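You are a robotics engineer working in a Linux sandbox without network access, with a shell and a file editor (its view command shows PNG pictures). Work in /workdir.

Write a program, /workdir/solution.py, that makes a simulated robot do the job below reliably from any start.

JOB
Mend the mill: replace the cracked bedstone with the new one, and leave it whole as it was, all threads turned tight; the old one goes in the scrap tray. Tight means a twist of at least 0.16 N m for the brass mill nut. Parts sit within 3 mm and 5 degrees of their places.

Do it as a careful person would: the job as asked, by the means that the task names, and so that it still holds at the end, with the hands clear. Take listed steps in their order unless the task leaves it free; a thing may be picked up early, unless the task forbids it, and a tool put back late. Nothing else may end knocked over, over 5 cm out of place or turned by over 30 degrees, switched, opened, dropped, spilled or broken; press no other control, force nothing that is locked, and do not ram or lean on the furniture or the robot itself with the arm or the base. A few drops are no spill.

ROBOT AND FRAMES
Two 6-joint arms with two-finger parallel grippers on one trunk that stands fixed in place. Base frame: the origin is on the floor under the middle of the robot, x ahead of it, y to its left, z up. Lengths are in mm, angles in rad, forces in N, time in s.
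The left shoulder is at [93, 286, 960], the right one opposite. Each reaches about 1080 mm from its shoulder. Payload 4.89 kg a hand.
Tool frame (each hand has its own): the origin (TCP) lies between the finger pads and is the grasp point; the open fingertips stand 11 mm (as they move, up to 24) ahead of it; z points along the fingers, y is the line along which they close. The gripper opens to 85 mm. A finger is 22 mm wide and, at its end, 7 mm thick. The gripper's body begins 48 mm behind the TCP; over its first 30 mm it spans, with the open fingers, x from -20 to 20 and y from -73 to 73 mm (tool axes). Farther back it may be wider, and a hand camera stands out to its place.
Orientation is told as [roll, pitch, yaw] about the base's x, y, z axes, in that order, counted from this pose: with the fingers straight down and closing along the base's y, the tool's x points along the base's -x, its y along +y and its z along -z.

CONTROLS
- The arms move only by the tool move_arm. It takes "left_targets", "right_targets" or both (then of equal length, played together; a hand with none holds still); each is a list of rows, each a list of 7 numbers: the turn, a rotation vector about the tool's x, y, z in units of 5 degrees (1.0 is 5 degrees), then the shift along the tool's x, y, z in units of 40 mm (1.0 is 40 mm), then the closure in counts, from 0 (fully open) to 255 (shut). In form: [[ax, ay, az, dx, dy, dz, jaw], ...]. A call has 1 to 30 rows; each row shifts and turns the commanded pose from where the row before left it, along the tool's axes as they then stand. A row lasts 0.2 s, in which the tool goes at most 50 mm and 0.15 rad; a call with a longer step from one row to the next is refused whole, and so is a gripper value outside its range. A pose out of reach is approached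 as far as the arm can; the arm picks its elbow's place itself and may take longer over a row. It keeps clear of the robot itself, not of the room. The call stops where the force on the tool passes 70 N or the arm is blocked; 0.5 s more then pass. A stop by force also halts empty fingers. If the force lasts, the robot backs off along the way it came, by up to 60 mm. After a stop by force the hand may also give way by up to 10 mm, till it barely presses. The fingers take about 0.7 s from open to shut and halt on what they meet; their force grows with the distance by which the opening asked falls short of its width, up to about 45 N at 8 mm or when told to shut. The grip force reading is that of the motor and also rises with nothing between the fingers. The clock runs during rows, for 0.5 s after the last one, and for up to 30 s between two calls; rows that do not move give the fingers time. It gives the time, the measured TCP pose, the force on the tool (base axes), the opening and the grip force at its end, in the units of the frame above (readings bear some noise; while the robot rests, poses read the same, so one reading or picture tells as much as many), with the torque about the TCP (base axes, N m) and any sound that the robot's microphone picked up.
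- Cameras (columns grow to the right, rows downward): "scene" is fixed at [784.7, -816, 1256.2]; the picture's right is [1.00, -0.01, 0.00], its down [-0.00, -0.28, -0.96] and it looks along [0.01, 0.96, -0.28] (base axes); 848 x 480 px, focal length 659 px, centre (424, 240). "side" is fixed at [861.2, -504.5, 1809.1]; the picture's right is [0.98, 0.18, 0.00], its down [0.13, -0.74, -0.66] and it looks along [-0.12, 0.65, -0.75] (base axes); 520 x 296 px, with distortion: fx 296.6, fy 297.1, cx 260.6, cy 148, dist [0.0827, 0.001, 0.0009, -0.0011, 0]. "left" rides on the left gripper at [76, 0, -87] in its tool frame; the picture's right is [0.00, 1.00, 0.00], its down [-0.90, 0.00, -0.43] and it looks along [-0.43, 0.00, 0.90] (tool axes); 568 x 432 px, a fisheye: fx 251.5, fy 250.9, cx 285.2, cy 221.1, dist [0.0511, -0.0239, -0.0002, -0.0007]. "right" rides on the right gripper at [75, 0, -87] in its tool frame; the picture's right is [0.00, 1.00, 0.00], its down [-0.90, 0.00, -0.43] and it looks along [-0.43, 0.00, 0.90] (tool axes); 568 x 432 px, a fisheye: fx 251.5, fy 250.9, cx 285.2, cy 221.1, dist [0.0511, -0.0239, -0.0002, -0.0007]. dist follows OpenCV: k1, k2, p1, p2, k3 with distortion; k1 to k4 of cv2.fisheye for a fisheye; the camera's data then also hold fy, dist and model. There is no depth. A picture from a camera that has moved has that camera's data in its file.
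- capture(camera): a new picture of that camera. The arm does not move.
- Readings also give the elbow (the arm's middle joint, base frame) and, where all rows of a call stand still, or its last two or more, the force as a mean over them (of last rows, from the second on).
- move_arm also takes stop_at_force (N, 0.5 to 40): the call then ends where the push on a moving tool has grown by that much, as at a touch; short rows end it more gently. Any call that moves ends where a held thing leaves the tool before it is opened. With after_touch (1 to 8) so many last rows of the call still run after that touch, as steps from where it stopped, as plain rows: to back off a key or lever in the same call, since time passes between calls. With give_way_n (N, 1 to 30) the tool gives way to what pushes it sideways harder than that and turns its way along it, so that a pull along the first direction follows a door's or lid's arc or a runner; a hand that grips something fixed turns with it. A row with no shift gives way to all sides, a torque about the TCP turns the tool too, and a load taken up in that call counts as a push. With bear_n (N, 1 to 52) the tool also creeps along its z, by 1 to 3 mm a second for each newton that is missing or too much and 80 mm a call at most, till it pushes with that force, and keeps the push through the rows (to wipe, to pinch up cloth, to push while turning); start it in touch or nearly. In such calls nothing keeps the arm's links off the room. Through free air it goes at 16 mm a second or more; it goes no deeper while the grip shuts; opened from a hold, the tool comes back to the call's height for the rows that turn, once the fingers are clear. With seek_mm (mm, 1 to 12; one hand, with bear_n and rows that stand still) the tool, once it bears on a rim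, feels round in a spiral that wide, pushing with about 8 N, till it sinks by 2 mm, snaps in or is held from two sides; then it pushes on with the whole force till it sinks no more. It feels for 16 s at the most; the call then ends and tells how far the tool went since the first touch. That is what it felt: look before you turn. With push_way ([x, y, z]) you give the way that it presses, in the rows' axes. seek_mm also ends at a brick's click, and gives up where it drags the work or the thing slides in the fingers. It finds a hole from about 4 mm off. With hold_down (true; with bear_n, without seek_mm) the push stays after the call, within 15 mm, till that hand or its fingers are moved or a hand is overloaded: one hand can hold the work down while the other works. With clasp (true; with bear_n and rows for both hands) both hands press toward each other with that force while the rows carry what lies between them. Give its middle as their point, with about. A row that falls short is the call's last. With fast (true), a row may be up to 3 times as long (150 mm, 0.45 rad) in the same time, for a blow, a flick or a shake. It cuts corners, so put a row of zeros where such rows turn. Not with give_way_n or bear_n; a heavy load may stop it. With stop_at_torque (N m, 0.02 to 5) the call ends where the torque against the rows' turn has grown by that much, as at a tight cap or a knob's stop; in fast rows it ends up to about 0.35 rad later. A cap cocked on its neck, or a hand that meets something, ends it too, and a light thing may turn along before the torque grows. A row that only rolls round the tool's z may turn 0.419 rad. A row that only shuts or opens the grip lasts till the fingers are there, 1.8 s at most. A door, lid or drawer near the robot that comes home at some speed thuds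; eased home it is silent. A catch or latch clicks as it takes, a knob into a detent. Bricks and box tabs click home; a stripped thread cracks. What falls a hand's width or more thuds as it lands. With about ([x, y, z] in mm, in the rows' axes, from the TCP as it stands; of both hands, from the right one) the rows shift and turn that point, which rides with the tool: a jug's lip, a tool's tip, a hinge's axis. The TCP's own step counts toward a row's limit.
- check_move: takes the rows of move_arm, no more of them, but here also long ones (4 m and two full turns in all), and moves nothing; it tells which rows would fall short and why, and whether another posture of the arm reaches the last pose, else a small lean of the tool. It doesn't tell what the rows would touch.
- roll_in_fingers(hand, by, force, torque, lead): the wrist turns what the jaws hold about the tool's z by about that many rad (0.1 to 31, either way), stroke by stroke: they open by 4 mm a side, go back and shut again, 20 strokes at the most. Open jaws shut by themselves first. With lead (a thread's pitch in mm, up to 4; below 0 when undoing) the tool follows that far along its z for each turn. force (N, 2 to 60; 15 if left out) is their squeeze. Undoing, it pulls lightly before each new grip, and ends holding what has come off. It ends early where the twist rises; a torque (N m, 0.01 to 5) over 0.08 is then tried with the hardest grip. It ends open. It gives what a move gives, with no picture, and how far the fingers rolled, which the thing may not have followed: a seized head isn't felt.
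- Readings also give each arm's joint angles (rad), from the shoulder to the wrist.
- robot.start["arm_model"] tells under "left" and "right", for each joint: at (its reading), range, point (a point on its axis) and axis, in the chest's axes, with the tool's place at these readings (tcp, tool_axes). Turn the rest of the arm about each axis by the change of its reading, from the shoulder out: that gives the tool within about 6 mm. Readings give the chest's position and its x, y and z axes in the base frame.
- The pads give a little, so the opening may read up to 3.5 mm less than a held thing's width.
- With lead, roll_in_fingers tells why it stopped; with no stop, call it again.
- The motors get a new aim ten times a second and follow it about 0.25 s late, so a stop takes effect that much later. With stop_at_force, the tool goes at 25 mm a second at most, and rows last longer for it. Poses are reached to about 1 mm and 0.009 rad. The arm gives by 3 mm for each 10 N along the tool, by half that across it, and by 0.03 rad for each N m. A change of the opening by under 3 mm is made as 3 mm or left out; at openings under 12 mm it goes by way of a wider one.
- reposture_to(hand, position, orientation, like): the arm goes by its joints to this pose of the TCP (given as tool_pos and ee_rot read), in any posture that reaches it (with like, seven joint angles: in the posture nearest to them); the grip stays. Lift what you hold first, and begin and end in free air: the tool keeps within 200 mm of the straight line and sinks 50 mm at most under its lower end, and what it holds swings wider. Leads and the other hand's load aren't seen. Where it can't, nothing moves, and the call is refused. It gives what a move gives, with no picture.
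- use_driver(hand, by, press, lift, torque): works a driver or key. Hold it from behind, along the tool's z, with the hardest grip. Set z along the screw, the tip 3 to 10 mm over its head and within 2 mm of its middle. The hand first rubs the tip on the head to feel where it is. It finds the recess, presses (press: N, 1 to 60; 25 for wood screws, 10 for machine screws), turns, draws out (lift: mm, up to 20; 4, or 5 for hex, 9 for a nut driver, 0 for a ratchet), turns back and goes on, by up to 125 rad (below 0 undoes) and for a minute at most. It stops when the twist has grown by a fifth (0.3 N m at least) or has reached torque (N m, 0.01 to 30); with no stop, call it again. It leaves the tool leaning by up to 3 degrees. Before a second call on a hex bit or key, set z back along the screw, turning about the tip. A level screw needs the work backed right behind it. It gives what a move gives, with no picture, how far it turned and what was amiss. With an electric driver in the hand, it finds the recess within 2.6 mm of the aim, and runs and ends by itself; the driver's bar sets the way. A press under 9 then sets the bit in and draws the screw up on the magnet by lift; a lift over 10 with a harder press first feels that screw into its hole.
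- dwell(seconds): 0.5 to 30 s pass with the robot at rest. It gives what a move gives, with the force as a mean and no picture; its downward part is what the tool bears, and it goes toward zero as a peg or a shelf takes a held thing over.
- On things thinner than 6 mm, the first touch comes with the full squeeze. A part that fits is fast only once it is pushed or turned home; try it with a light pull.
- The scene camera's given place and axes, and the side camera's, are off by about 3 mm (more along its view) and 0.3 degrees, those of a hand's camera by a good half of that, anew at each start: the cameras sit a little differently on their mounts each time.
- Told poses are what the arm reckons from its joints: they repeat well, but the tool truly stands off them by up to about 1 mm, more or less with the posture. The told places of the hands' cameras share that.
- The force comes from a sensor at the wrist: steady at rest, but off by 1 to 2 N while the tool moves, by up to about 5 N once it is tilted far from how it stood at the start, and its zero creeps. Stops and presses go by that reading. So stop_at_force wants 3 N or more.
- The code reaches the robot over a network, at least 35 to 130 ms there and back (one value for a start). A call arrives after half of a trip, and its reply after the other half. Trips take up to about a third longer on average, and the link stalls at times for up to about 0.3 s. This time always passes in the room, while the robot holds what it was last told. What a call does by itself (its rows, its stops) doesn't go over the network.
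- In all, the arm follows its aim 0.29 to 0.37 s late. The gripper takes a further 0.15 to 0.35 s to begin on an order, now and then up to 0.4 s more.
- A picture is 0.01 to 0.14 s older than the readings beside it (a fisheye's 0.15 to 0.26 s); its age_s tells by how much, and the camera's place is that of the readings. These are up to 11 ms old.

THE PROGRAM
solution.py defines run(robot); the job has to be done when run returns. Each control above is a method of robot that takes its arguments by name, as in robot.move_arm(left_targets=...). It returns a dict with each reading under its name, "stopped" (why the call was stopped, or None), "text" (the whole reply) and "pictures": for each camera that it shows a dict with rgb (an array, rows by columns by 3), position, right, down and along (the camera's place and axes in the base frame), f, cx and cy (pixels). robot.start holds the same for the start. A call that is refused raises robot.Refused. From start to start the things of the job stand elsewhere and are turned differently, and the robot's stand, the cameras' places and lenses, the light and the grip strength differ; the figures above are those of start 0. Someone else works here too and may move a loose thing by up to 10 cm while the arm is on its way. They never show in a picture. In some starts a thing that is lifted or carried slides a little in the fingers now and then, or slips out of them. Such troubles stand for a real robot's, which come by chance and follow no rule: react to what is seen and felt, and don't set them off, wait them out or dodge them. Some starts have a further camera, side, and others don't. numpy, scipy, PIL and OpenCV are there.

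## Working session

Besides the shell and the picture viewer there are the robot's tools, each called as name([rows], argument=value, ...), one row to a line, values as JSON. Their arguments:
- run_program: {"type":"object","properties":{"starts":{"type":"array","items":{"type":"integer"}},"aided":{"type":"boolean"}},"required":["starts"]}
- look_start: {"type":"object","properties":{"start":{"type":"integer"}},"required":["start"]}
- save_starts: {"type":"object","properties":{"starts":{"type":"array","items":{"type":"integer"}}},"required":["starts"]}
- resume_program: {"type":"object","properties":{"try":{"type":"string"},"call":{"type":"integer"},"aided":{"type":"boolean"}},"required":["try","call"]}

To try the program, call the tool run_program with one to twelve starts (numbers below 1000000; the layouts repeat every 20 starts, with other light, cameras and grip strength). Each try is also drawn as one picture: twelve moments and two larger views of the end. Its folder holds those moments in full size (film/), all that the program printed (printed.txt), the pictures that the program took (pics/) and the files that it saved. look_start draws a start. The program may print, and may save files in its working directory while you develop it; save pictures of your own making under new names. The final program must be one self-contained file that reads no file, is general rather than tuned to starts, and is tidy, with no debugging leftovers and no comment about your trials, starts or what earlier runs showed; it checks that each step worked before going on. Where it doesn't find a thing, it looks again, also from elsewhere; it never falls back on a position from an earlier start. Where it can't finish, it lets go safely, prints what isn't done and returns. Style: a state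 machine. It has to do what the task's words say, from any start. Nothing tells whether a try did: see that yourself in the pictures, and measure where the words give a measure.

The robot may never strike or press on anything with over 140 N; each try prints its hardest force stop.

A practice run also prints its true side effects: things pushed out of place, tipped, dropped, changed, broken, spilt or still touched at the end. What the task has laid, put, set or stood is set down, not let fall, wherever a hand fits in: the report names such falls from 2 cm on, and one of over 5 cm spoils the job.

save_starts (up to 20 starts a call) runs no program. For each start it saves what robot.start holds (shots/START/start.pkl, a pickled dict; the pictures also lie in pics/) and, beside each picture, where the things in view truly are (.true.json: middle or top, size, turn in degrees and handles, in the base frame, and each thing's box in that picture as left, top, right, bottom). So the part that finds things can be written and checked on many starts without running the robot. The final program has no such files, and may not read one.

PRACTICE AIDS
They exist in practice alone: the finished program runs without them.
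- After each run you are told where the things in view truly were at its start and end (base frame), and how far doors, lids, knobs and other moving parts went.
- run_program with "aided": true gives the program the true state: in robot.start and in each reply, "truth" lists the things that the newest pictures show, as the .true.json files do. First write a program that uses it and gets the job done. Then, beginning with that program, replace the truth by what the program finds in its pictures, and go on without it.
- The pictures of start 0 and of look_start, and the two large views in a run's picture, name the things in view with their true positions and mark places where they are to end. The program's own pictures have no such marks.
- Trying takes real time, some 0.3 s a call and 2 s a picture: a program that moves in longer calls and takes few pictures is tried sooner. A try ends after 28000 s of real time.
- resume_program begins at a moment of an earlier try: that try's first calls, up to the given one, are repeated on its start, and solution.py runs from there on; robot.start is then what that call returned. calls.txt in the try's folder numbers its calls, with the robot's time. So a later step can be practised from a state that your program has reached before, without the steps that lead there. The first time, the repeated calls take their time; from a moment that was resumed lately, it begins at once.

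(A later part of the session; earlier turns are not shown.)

```bash
cd /workdir; sed -n 1195,1649p solution.py
```

```text
        view = View(picture)
        view.remount(self.mount)
        view.cover([self.read("tool_pos") + body @ self.axes.T for body in hand_bodies(float(self.read("opening")))])
        return view

    def look(self):
        return self.view(self.robot.capture(camera=self.name)["pictures"][self.name])


# ---------------------------------------------------------------- the job

# Stands of the hand for a look, as (turn from the radial azimuth, TCP ahead, TCP to the left, TCP height, lean).
SURVEY = [(1.05, 20, 110, 300, 0.0), (0.0, -6, 0, 210, STONE_LEAN), (0.0, 50, 0, 300, 0.0),
          (-1.05, 20, -110, 300, 0.0), (-2.7, 0, 0, 215, 0.0)]
WIDE_LOOKS = [(turn, 60, 0, 300, 0.0) for turn in (1.05, -1.05)]
CLOSE_LOOKS = [(turn, -60, 0, TRAVEL_HEIGHT, 0.0) for turn in (2.1, 0.0, -2.1)]
SURE = 0.38             # least quality of a match that is believed
FAINT = 0.27            # the same for one that is worth a closer look
MOVED_SPAN = 130.0
MOST_SLIDE = 20.0       # how far a part can slide down in the fingers and still be held
SNUG_TORQUE = 0.08
TIGHT_TORQUE = 0.25
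MOST_STROKES = 12
MOST_TROUBLES = 15
MOST_ERRANDS = 60
MOST_REFITS = 3


class State(Enum):
    SURVEY = auto()
    CHOOSE = auto()
    APPROACH = auto()
    GRIP = auto()
    UNSCREW = auto()
    LIFT = auto()
    LAY_DOWN = auto()
    THREAD_ON = auto()
    SCREW = auto()
    POINT_CRANK = auto()
    SEARCH = auto()
    INSPECT = auto()
    RECOVER = auto()
    GIVE_UP = auto()
    DONE = auto()


class Job:
    """The state machine: each state is the method of its name, which returns the next state."""

    def __init__(self, robot):
        self.robot = robot
        self.hands = {name: Hand(robot, name) for name in ("left", "right")}
        self.hand = self.bench = self.planner = self.errand = None
        self.turn = None        # while a part is in the hand: its yaw past the hand's azimuth
        self.troubles = self.errands = self.refits = 0

    def run(self):
        state = State.SURVEY
        while state is not State.DONE:
            try:
                state = getattr(self, state.name.lower())()
            except Trouble as trouble:
                print(f"{state.name.lower()}: {trouble}")
                self.troubles += 1
                state = State.RECOVER if self.troubles < MOST_TROUBLES else State.GIVE_UP

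    # ------------------------------------------------------------ looking

    def use(self, arm):
        """Work with this arm's hand from now on; the other one makes room."""
        self.hand = self.hands[arm.name]
        for hand in self.hands.values():
            if hand is not self.hand:
                hand.rest()

    def look_from(self, centre, turn, ahead, left, height, lean):
        arm = self.hand.arm
        azimuth = float(arm.radial(centre)) + turn
        place = centre + ahead * heading(azimuth) + left * heading(azimuth + math.pi / 2) + height * UP
        self.hand.travel(arm.within_reach(Pose(place, azimuth, lean)))
        return self.hand.look()

    def look_around(self, shape, centre, span, views=()):
        """Find an upright thing in these views, or else from new ones over `centre` and round it."""
        found = locate(views, shape, centre, span) if views else None
        for offset, stand in itertools.product([np.zeros(3), *ring(min(span / 2, 220), 0.0, 4)], WIDE_LOOKS):
            if found and found.quality > SURE:
                break
            found = locate([self.look_from(centre + offset, *stand)], shape, centre, span)
        if not found or found.quality <= SURE:
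            raise Trouble(f"the {shape.name} is nowhere to be seen")
        return found

    def spot_part(self, shape, centre, stands, span, least=SURE):
        """Look about `centre` for a loose part that may lie in any way; None where it isn't seen."""
        bench, views = self.bench, [self.look_from(centre, *stand) for stand in stands]
        for view in views:
            view.cover([body for thing in bench.things.values() if thing.shape not in (shape, TRAY)
                        for body in thing.bodies()])
        found = [how_it_lies(views, replace(spot, base=bench.ground(spot.base)))
                 for spot in spots(views, shape, centre, span, 6)]
        best = best_of(replace(part, quality=part.quality - 0.15 * bench.cluttered(part.base)) for part in found)
        return best if best and best.quality > least else None

    def find_part(self, shape, centre):
        """Find a loose part at `centre` or round it, and make sure from close by how it lies; or None."""
        centre = np.r_[centre[:2], self.bench.level]
        part = self.spot_part(shape, centre, CLOSE_LOOKS, 200)
        if part and apart(part.base, centre) < 60:
            return part
        offsets = [np.zeros(3), *ring(220, 0.0, 6)]
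        farther = (self.spot_part(shape, centre + offset, WIDE_LOOKS, 250, FAINT) for offset in offsets)
        guesses = filter(None, itertools.chain([part], farther))
        return next(filter(None, (self.spot_part(shape, guess.base, CLOSE_LOOKS, 30) for guess in guesses)), None)

    def in_hand(self):
        """The carried part, where it is if it hasn't slid in the fingers."""
        grasp, pose = self.errand.put, self.hand.pose
        return Thing(grasp.shape, pose.point + pose.axes @ grasp.point - grasp.height * UP, pose.azimuth + self.turn)

    def has_moved(self, shape, tolerance):
        """Look at a thing from here and note its place; tells whether that isn't where it was thought to be."""
        known, stand, view = self.bench.things[shape], self.hand.pose, self.hand.look()
        if self.turn is not None:
            view.cover(self.in_hand().bodies())
        found = align([view], known)
        if found.quality < SURE + 0.1 and not known.tilt:
            found = best_of(filter(None, [found, locate([view], shape, known.base, MOVED_SPAN)]))
        if found.quality < SURE:
            loose = shape not in (MILL, TRAY)
            found = self.find_part(shape, known.base) if loose else self.look_around(shape, known.base, 2 * MOVED_SPAN)
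            if not found or found.tilt != known.tilt:
                raise Trouble(f"the {shape.name} doesn't lie as it did")
            self.hand.travel(stand)
        turned = (shape in (TRAY, CRANK) or known.tilt % math.pi) and abs(wrap(found.yaw - known.yaw)) > 0.2
        moved = apart(found.base, known.base) > tolerance or turned
        if moved or shape is not MILL:
            self.bench.note(found)
        return moved

    def hover(self, plan, rise, watched):
        """Stand over the planned hold, planning anew until the watched thing is seen where the plan has it."""
        for _ in range(5):
            hold = plan()
            if not math.isfinite(hold.strain):
                raise Trouble(f"there is no room to hold the {hold.grasp.shape.name}")
            self.hand.travel(hold.pose.shifted(rise * UP))
            if not watched or not self.has_moved(watched, 5.0):
                return hold
        raise Trouble(f"the {watched.name} is never where it was last seen")

    # ------------------------------------------------------------ handling

    def gauge_nut(self, mill):
        """The height of the nut's top, felt with shut fingers."""
        hand = self.hand
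        top = Pose(mill.base + (NUT.seat + NUT.height + fingertip(0)) * UP, float(hand.arm.radial(mill.base)))
        hand.travel(top.shifted(25 * UP))
        hand.set_width(0.0)
        hand.feel(top.shifted(7 * UP), 5, 4)
        touched = hand.feel(top.shifted(-8 * UP), 1.5, 4)
        height = hand.pose.point[2] - fingertip(0) + 0.7
        hand.move(top.shifted(25 * UP))
        hand.width = FULL_OPENING
        if not touched:
            raise Trouble("the nut isn't there to be felt")
        return height

    def check_held(self):
        if not self.hand.holds(self.errand.take):
            raise Trouble(f"the {self.errand.shape.name} slipped from the fingers")

    def release(self, thing):
        """Let go of the part where it now stands, and draw the hand up."""
        hand = self.hand
        hand.set_width(self.errand.put.wide)
        self.turn = None
        self.bench.note(thing)
        on_mill = thing.shape in self.bench.stack
        hand.move(hand.pose.shifted((CLEAR_OF_MILL - thing.shape.seat if on_mill else HOVER) * UP))

    def regrip_nut(self, twist, raised=1.0):
        """Let go of the nut on the spindle, and take it again at this twist, so far over its seat."""
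        hand, grasp = self.hand, self.errand.take
        hand.set_width(grasp.wide - 6)
        hand.roll_to(twist, height=grasp.pose(self.bench.seat(NUT), 0.0).point[2] + raised)
        unloaded = hand.read("wrist_force")
        hand.grip(grasp)
        hand.give_way(unloaded)

    def takes_thread(self):
        """Give the nut its first half turn; tells whether it then holds on the spindle."""
        hand = self.hand
        hand.roll_to(-ROLL_RANGE, pace=0.19, stop_at_torque=SNUG_TORQUE)
        if hand.tug():
            return True
        hand.roll_to(1.0, height=hand.pose.point[2])
        return False

    def undone(self):
        """What is still to be done, in words."""
        bench = self.bench
        if not bench:
            return ["the mill and its parts weren't all found"]
        faults = [f"the {part.name} isn't on the mill" for part in MENDED_STACK if part not in bench.stack]
        faults += [f"the {part.name} doesn't sit right" for part in bench.stack if part in bench.amiss]
        faults += ["the crank doesn't point as it did"] * bool(bench.crank_askew())
        return faults + ["the cracked bedstone isn't in the scrap tray"] * (not bench.scrapped())

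    # ------------------------------------------------------------ the states

    def survey(self):
        """Find the mill, trim the hand's camera on it, and map the bench."""
        pictures = self.robot.start["pictures"]
        views = [View(pictures["scene"]), *(Hand(self.robot, name).view(pictures[name]) for name in self.hands)]
        for guess in mill_candidates(views, NOMINAL_BENCH):
            main, other = sorted((hand.arm for hand in self.hands.values()), key=lambda arm: apart(arm.root, guess))
            self.use(main)
            views = [self.look_from(guess, *SURVEY[0])]
            mill = locate(views, MILL, guess, 2 * MOVED_SPAN)
            if mill and mill.quality > SURE:
                break
        else:
            raise Trouble("the mill is nowhere to be seen")
        views += [self.look_from(mill.base, *stand) for stand in SURVEY[1:]]
        if align(views[-1:], mill, step=3.0).quality < FAINT:
            raise Trouble("the mill isn't where it was first seen")
        _, mill = calibrate(views, mill, 10.0)
        level = self.gauge_nut(mill) - NUT.seat - NUT.height
        self.hand.mount, mill = calibrate(views, Thing(MILL, np.r_[mill.base[:2], level]), 0.3)
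        for hand in self.hands.values():
            hand.level = level
        yaw = crank_yaw(views, mill)
        things = [mill, *(Thing(shape, mill.base + shape.seat * UP, yaw) for shape in WORN_STACK)]
        del views[1]
        things += [self.look_around(shape, mill.base, span, views) for shape, span in ((NEW_STONE, 480), (TRAY, 600))]
        self.bench = Bench(views, things)
        self.planner = Planner(self.bench, main, other)
        return State.CHOOSE

    def choose(self):
        """Decide which part is moved next, by which hand, and where to."""
        self.errand = self.planner.next_errand()
        self.errands += 1
        if not self.errand:
            return State.INSPECT
        if self.errands > MOST_ERRANDS or not math.isfinite(self.errand.cost):
            print(f"There is no way to move the {self.errand.shape.name} where it has to go.")
            return State.GIVE_UP
        self.use(self.errand.arm)
        return State.APPROACH

    def approach(self):
        """Bring the open fingers round the part."""
        hand, grasp, shape = self.hand, self.errand.take, self.errand.shape
        on_mill = shape in self.bench.stack
        hand.width = grasp.wide
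        rise = CLEAR_OF_MILL - shape.seat if on_mill else HOVER
        hold = self.hover(lambda: self.planner.pick(hand.arm, grasp), rise, MILL if on_mill else shape)
        thing, azimuth = self.bench.things[shape], hold.azimuth
        if grasp.turn is not None:
            azimuth += wrap(thing.yaw - grasp.turn - azimuth)
        pose = grasp.pose(thing.base, azimuth)
        hand.settle(pose.shifted(rise * UP))
        if hand.feel(pose, 5, 6):
            if hand.pose.point[2] > pose.point[2] + 4:
                self.bench.snag(hand.pose.placed(fingertip_corners(grasp.wide)))
                raise Trouble(f"the fingers met something on their way to the {shape.name}")
            pose = pose.at_height(hand.pose.point[2] + 2)
        hand.settle(pose)
        return State.UNSCREW if on_mill and shape is NUT else State.GRIP

    def grip(self):
        self.hand.grip(self.errand.take)
        return State.POINT_CRANK if self.errand.goal is Goal.HEADING else State.LIFT

    def unscrew(self):
        """Undo the nut stroke by stroke, with a light pull, until it comes away."""
        hand = self.hand
        for stroke in range(MOST_STROKES):
            self.regrip_nut(-ROLL_RANGE, min(stroke * THREAD_PITCH * ROLL_RANGE / math.pi, THREAD_LENGTH))
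            hand.nudge(1.0 * UP)
            hand.roll_to(ROLL_RANGE)
            if not hand.tug():
                return State.LIFT
        raise Trouble("the nut doesn't come off")

    def lift(self):
        """Raise the part, off the spindle if it is on it."""
        hand, shape = self.hand, self.errand.shape
        thing = self.bench.things[shape]
        rise = CLEAR_OF_MILL - shape.seat if shape in self.bench.stack else HOVER
        height, unloaded = hand.pose.point[2] + rise, hand.read("wrist_force")
        self.turn = thing.yaw - hand.pose.azimuth
        self.bench.take(shape)
        for _ in range(4):
            caught = hand.feel(hand.pose.at_height(height), 5, 8)
            self.check_held()
            if not caught:
                return State.THREAD_ON if self.errand.goal is Goal.MILL else State.LAY_DOWN
            hand.give_way(unloaded)
        hand.feel(hand.pose.at_height(height - rise), 2.5, 4)
        hand.set_width(self.errand.take.wide)
        raise Trouble(f"the {shape.name} sticks")

    def lay_down(self):
        """Set the part down in the tray or on clear wood."""
        hand, errand, shape = self.hand, self.errand, self.errand.shape
        if errand.goal is Goal.TRAY:
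            self.hover(lambda: self.planner.scrap(hand.arm, errand.put), HOVER, TRAY)
            hold = self.hover(lambda: self.planner.scrap(hand.arm, errand.put), HOVER, None)
        else:
            hold = self.hover(lambda: self.planner.park(hand.arm, errand.put, errand.onward, self.turn), HOVER, None)
        touched = hand.feel(hold.pose.shifted(10 * UP), 5, 4) or hand.feel(hold.pose.shifted(-12 * UP), 2, 4)
        self.check_held()
        thing = replace(self.in_hand(), base=np.r_[self.in_hand().base[:2], hold.base[2]])
        if not touched or hand.pose.point[2] - hold.pose.point[2] > MOST_SLIDE:
            self.bench.block(thing)
            raise Trouble(f"the {shape.name} doesn't come down where it should")
        self.release(thing)
        return State.SEARCH if errand.tipping else State.CHOOSE

    def thread_on(self):
        """Lower the part over the spindle onto its seat."""
        hand, shape = self.hand, self.errand.shape
        seated = self.hover(lambda: self.planner.fit(self.errand.put, self.turn), CLEAR_OF_MILL - shape.seat, MILL).pose
        leeway = THREAD_LENGTH + 2 if shape is NUT else MOST_SLIDE
        hand.feel(seated.shifted((SPINDLE_TOP - shape.seat + 7) * UP), 5, 4)
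        for _ in range(4):
            touched = hand.feel(hand.pose.at_height(seated.point[2] - 10), 2.5, 4)
            self.check_held()
            down = touched and hand.pose.point[2] - seated.point[2] < leeway
            if not down:
                hand.seek(6)
            if shape is NUT:
                down = self.takes_thread()
            if down:
                break
        else:
            raise Trouble(f"the {shape.name} doesn't go onto the spindle")
        self.check_held()
        self.bench.stack.append(shape)
        thing = Thing(shape, self.bench.seat(shape), hand.pose.azimuth + self.turn)
        if shape is not NUT:
            self.release(thing)
            return State.CHOOSE
        self.turn = None
        self.bench.note(thing)
        self.bench.amiss.add(NUT)
        return State.SCREW

    def screw(self):
        """Run the nut down its thread and tighten it."""
        hand = self.hand
        for _ in range(MOST_STROKES):
            self.regrip_nut(ROLL_RANGE)
            if not hand.roll_to(-ROLL_RANGE, pace=0.19, stop_at_torque=SNUG_TORQUE):
                continue
            self.regrip_nut(0.0)
            idle = hand.read("ft_torque")[2]
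            for twist in np.arange(1, 25) * -0.05:
                hand.roll_to(twist)
                if hand.read("ft_torque")[2] - idle > TIGHT_TORQUE:
                    self.bench.amiss.discard(NUT)
                    self.release(self.bench.things[NUT])
                    return State.CHOOSE
        raise Trouble("the nut doesn't get tight")

    def point_crank(self):
        """Turn the crank back by its knob, where the nut has dragged it along."""
        hand, crank = self.hand, self.bench.things[CRANK]
        turn = float(np.clip(self.bench.crank_askew(), -0.25, 0.25))
        pose = self.errand.put.pose(crank.base, hand.pose.azimuth + turn)
        if hand.feel(pose, 2, 8):
            raise Trouble("the crank doesn't turn freely")
        self.check_held()
        self.release(replace(crank, yaw=crank.yaw + turn))
        return State.CHOOSE

    def search(self):
        """Find out where and how the errand's part lies now."""
        shape = self.errand.shape
        self.hand.rise()
        self.hand.width = FULL_OPENING
        part = self.find_part(shape, self.bench.things[shape].base)
        if not part:
            print(f"The {shape.name} is nowhere to be seen.")
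            self.bench.take(shape)
            return State.GIVE_UP
        self.bench.note(part)
        return State.CHOOSE

    def inspect(self):
        """Check the nut's height, the crank's way and the stone in the tray, and draw the hands clear."""
        bench = self.bench
        self.use(self.planner.main)
        if abs(self.gauge_nut(bench.mill) - bench.level - NUT.seat - NUT.height) > 2.0:
            bench.amiss.add(NUT)
        views = [self.look_from(bench.mill.base, *stand) for stand in SURVEY]
        bench.note(align(views, bench.mill))
        bench.note(Thing(CRANK, bench.seat(CRANK), crank_yaw(views, bench.mill)))
        views = [self.look_from(bench.things[TRAY].base, *WIDE_LOOKS[0])]
        for shape in (TRAY, OLD_STONE):
            bench.note(self.look_around(shape, bench.things[shape].base, MOVED_SPAN, views))
        if self.undone():
            self.refits += 1
            return State.CHOOSE if self.refits <= MOST_REFITS else State.GIVE_UP
        self.hand.rest()
        print("The mill is mended and the cracked bedstone lies in the scrap tray.")
        return State.DONE

    def recover(self):
        """Get the hand clear after a trouble, and go on from what is then the case."""
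        hand, bench, errand = self.hand, self.bench, self.errand
        if not errand:
            if hand:
                hand.rise()
            return State.CHOOSE if bench else State.SURVEY
        shape = errand.shape
        if self.turn is not None:
            if hand.holds(errand.take):
                hand.rise()
                self.errand = replace(errand, goal=Goal.BENCH)
                return State.LAY_DOWN
            bench.let_fall(self.in_hand(), over_spindle=apart(self.in_hand().base, bench.mill.base) < 8)
            self.turn = None
        elif shape in bench.amiss and hand.read("opening") < errand.take.width - 5:
            bench.let_fall(bench.things[shape], over_spindle=False)
        hand.set_width(errand.take.wide)
        hand.rise()
        if errand.goal is Goal.HEADING:
            return State.INSPECT
        return State.CHOOSE if shape in bench.stack else State.SEARCH

    def give_up(self):
        """Set down what the hand still holds, draw it clear, and tell what isn't done."""
        hand = self.hand
        try:
            if self.turn is not None and hand.holds(self.errand.take):
                hand.rise()
                hand.travel(self.planner.park(hand.arm, self.errand.put, turn=self.turn).pose.shifted(HOVER * UP))
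                hand.feel(hand.pose.at_height(hand.level), 3, 4)
            if self.errand:
                hand.set_width(max(hand.width, self.errand.take.wide))
            if hand:
                hand.rise()
                hand.rest()
        except Trouble as trouble:
            print(f"give_up: {trouble}")
        print(f"Not done: {'; '.join(self.undone()) or 'the last check of the mill'}.")
        return State.DONE


def run(robot):
    Job(robot).run()
```

```bash
cd /workdir; sed -n 1,6p solution.py
```

```text
"""Mend the pigment mill: swap its cracked bedstone for the new one.

The mill is a stack of parts on an upright spindle, closed by a brass nut. One hand takes the
stack apart, parks the parts on clear wood, lays the cracked stone in the scrap tray and builds
the stack up again on the new stone. Lengths are in mm, angles in rad, forces in N.
"""
```

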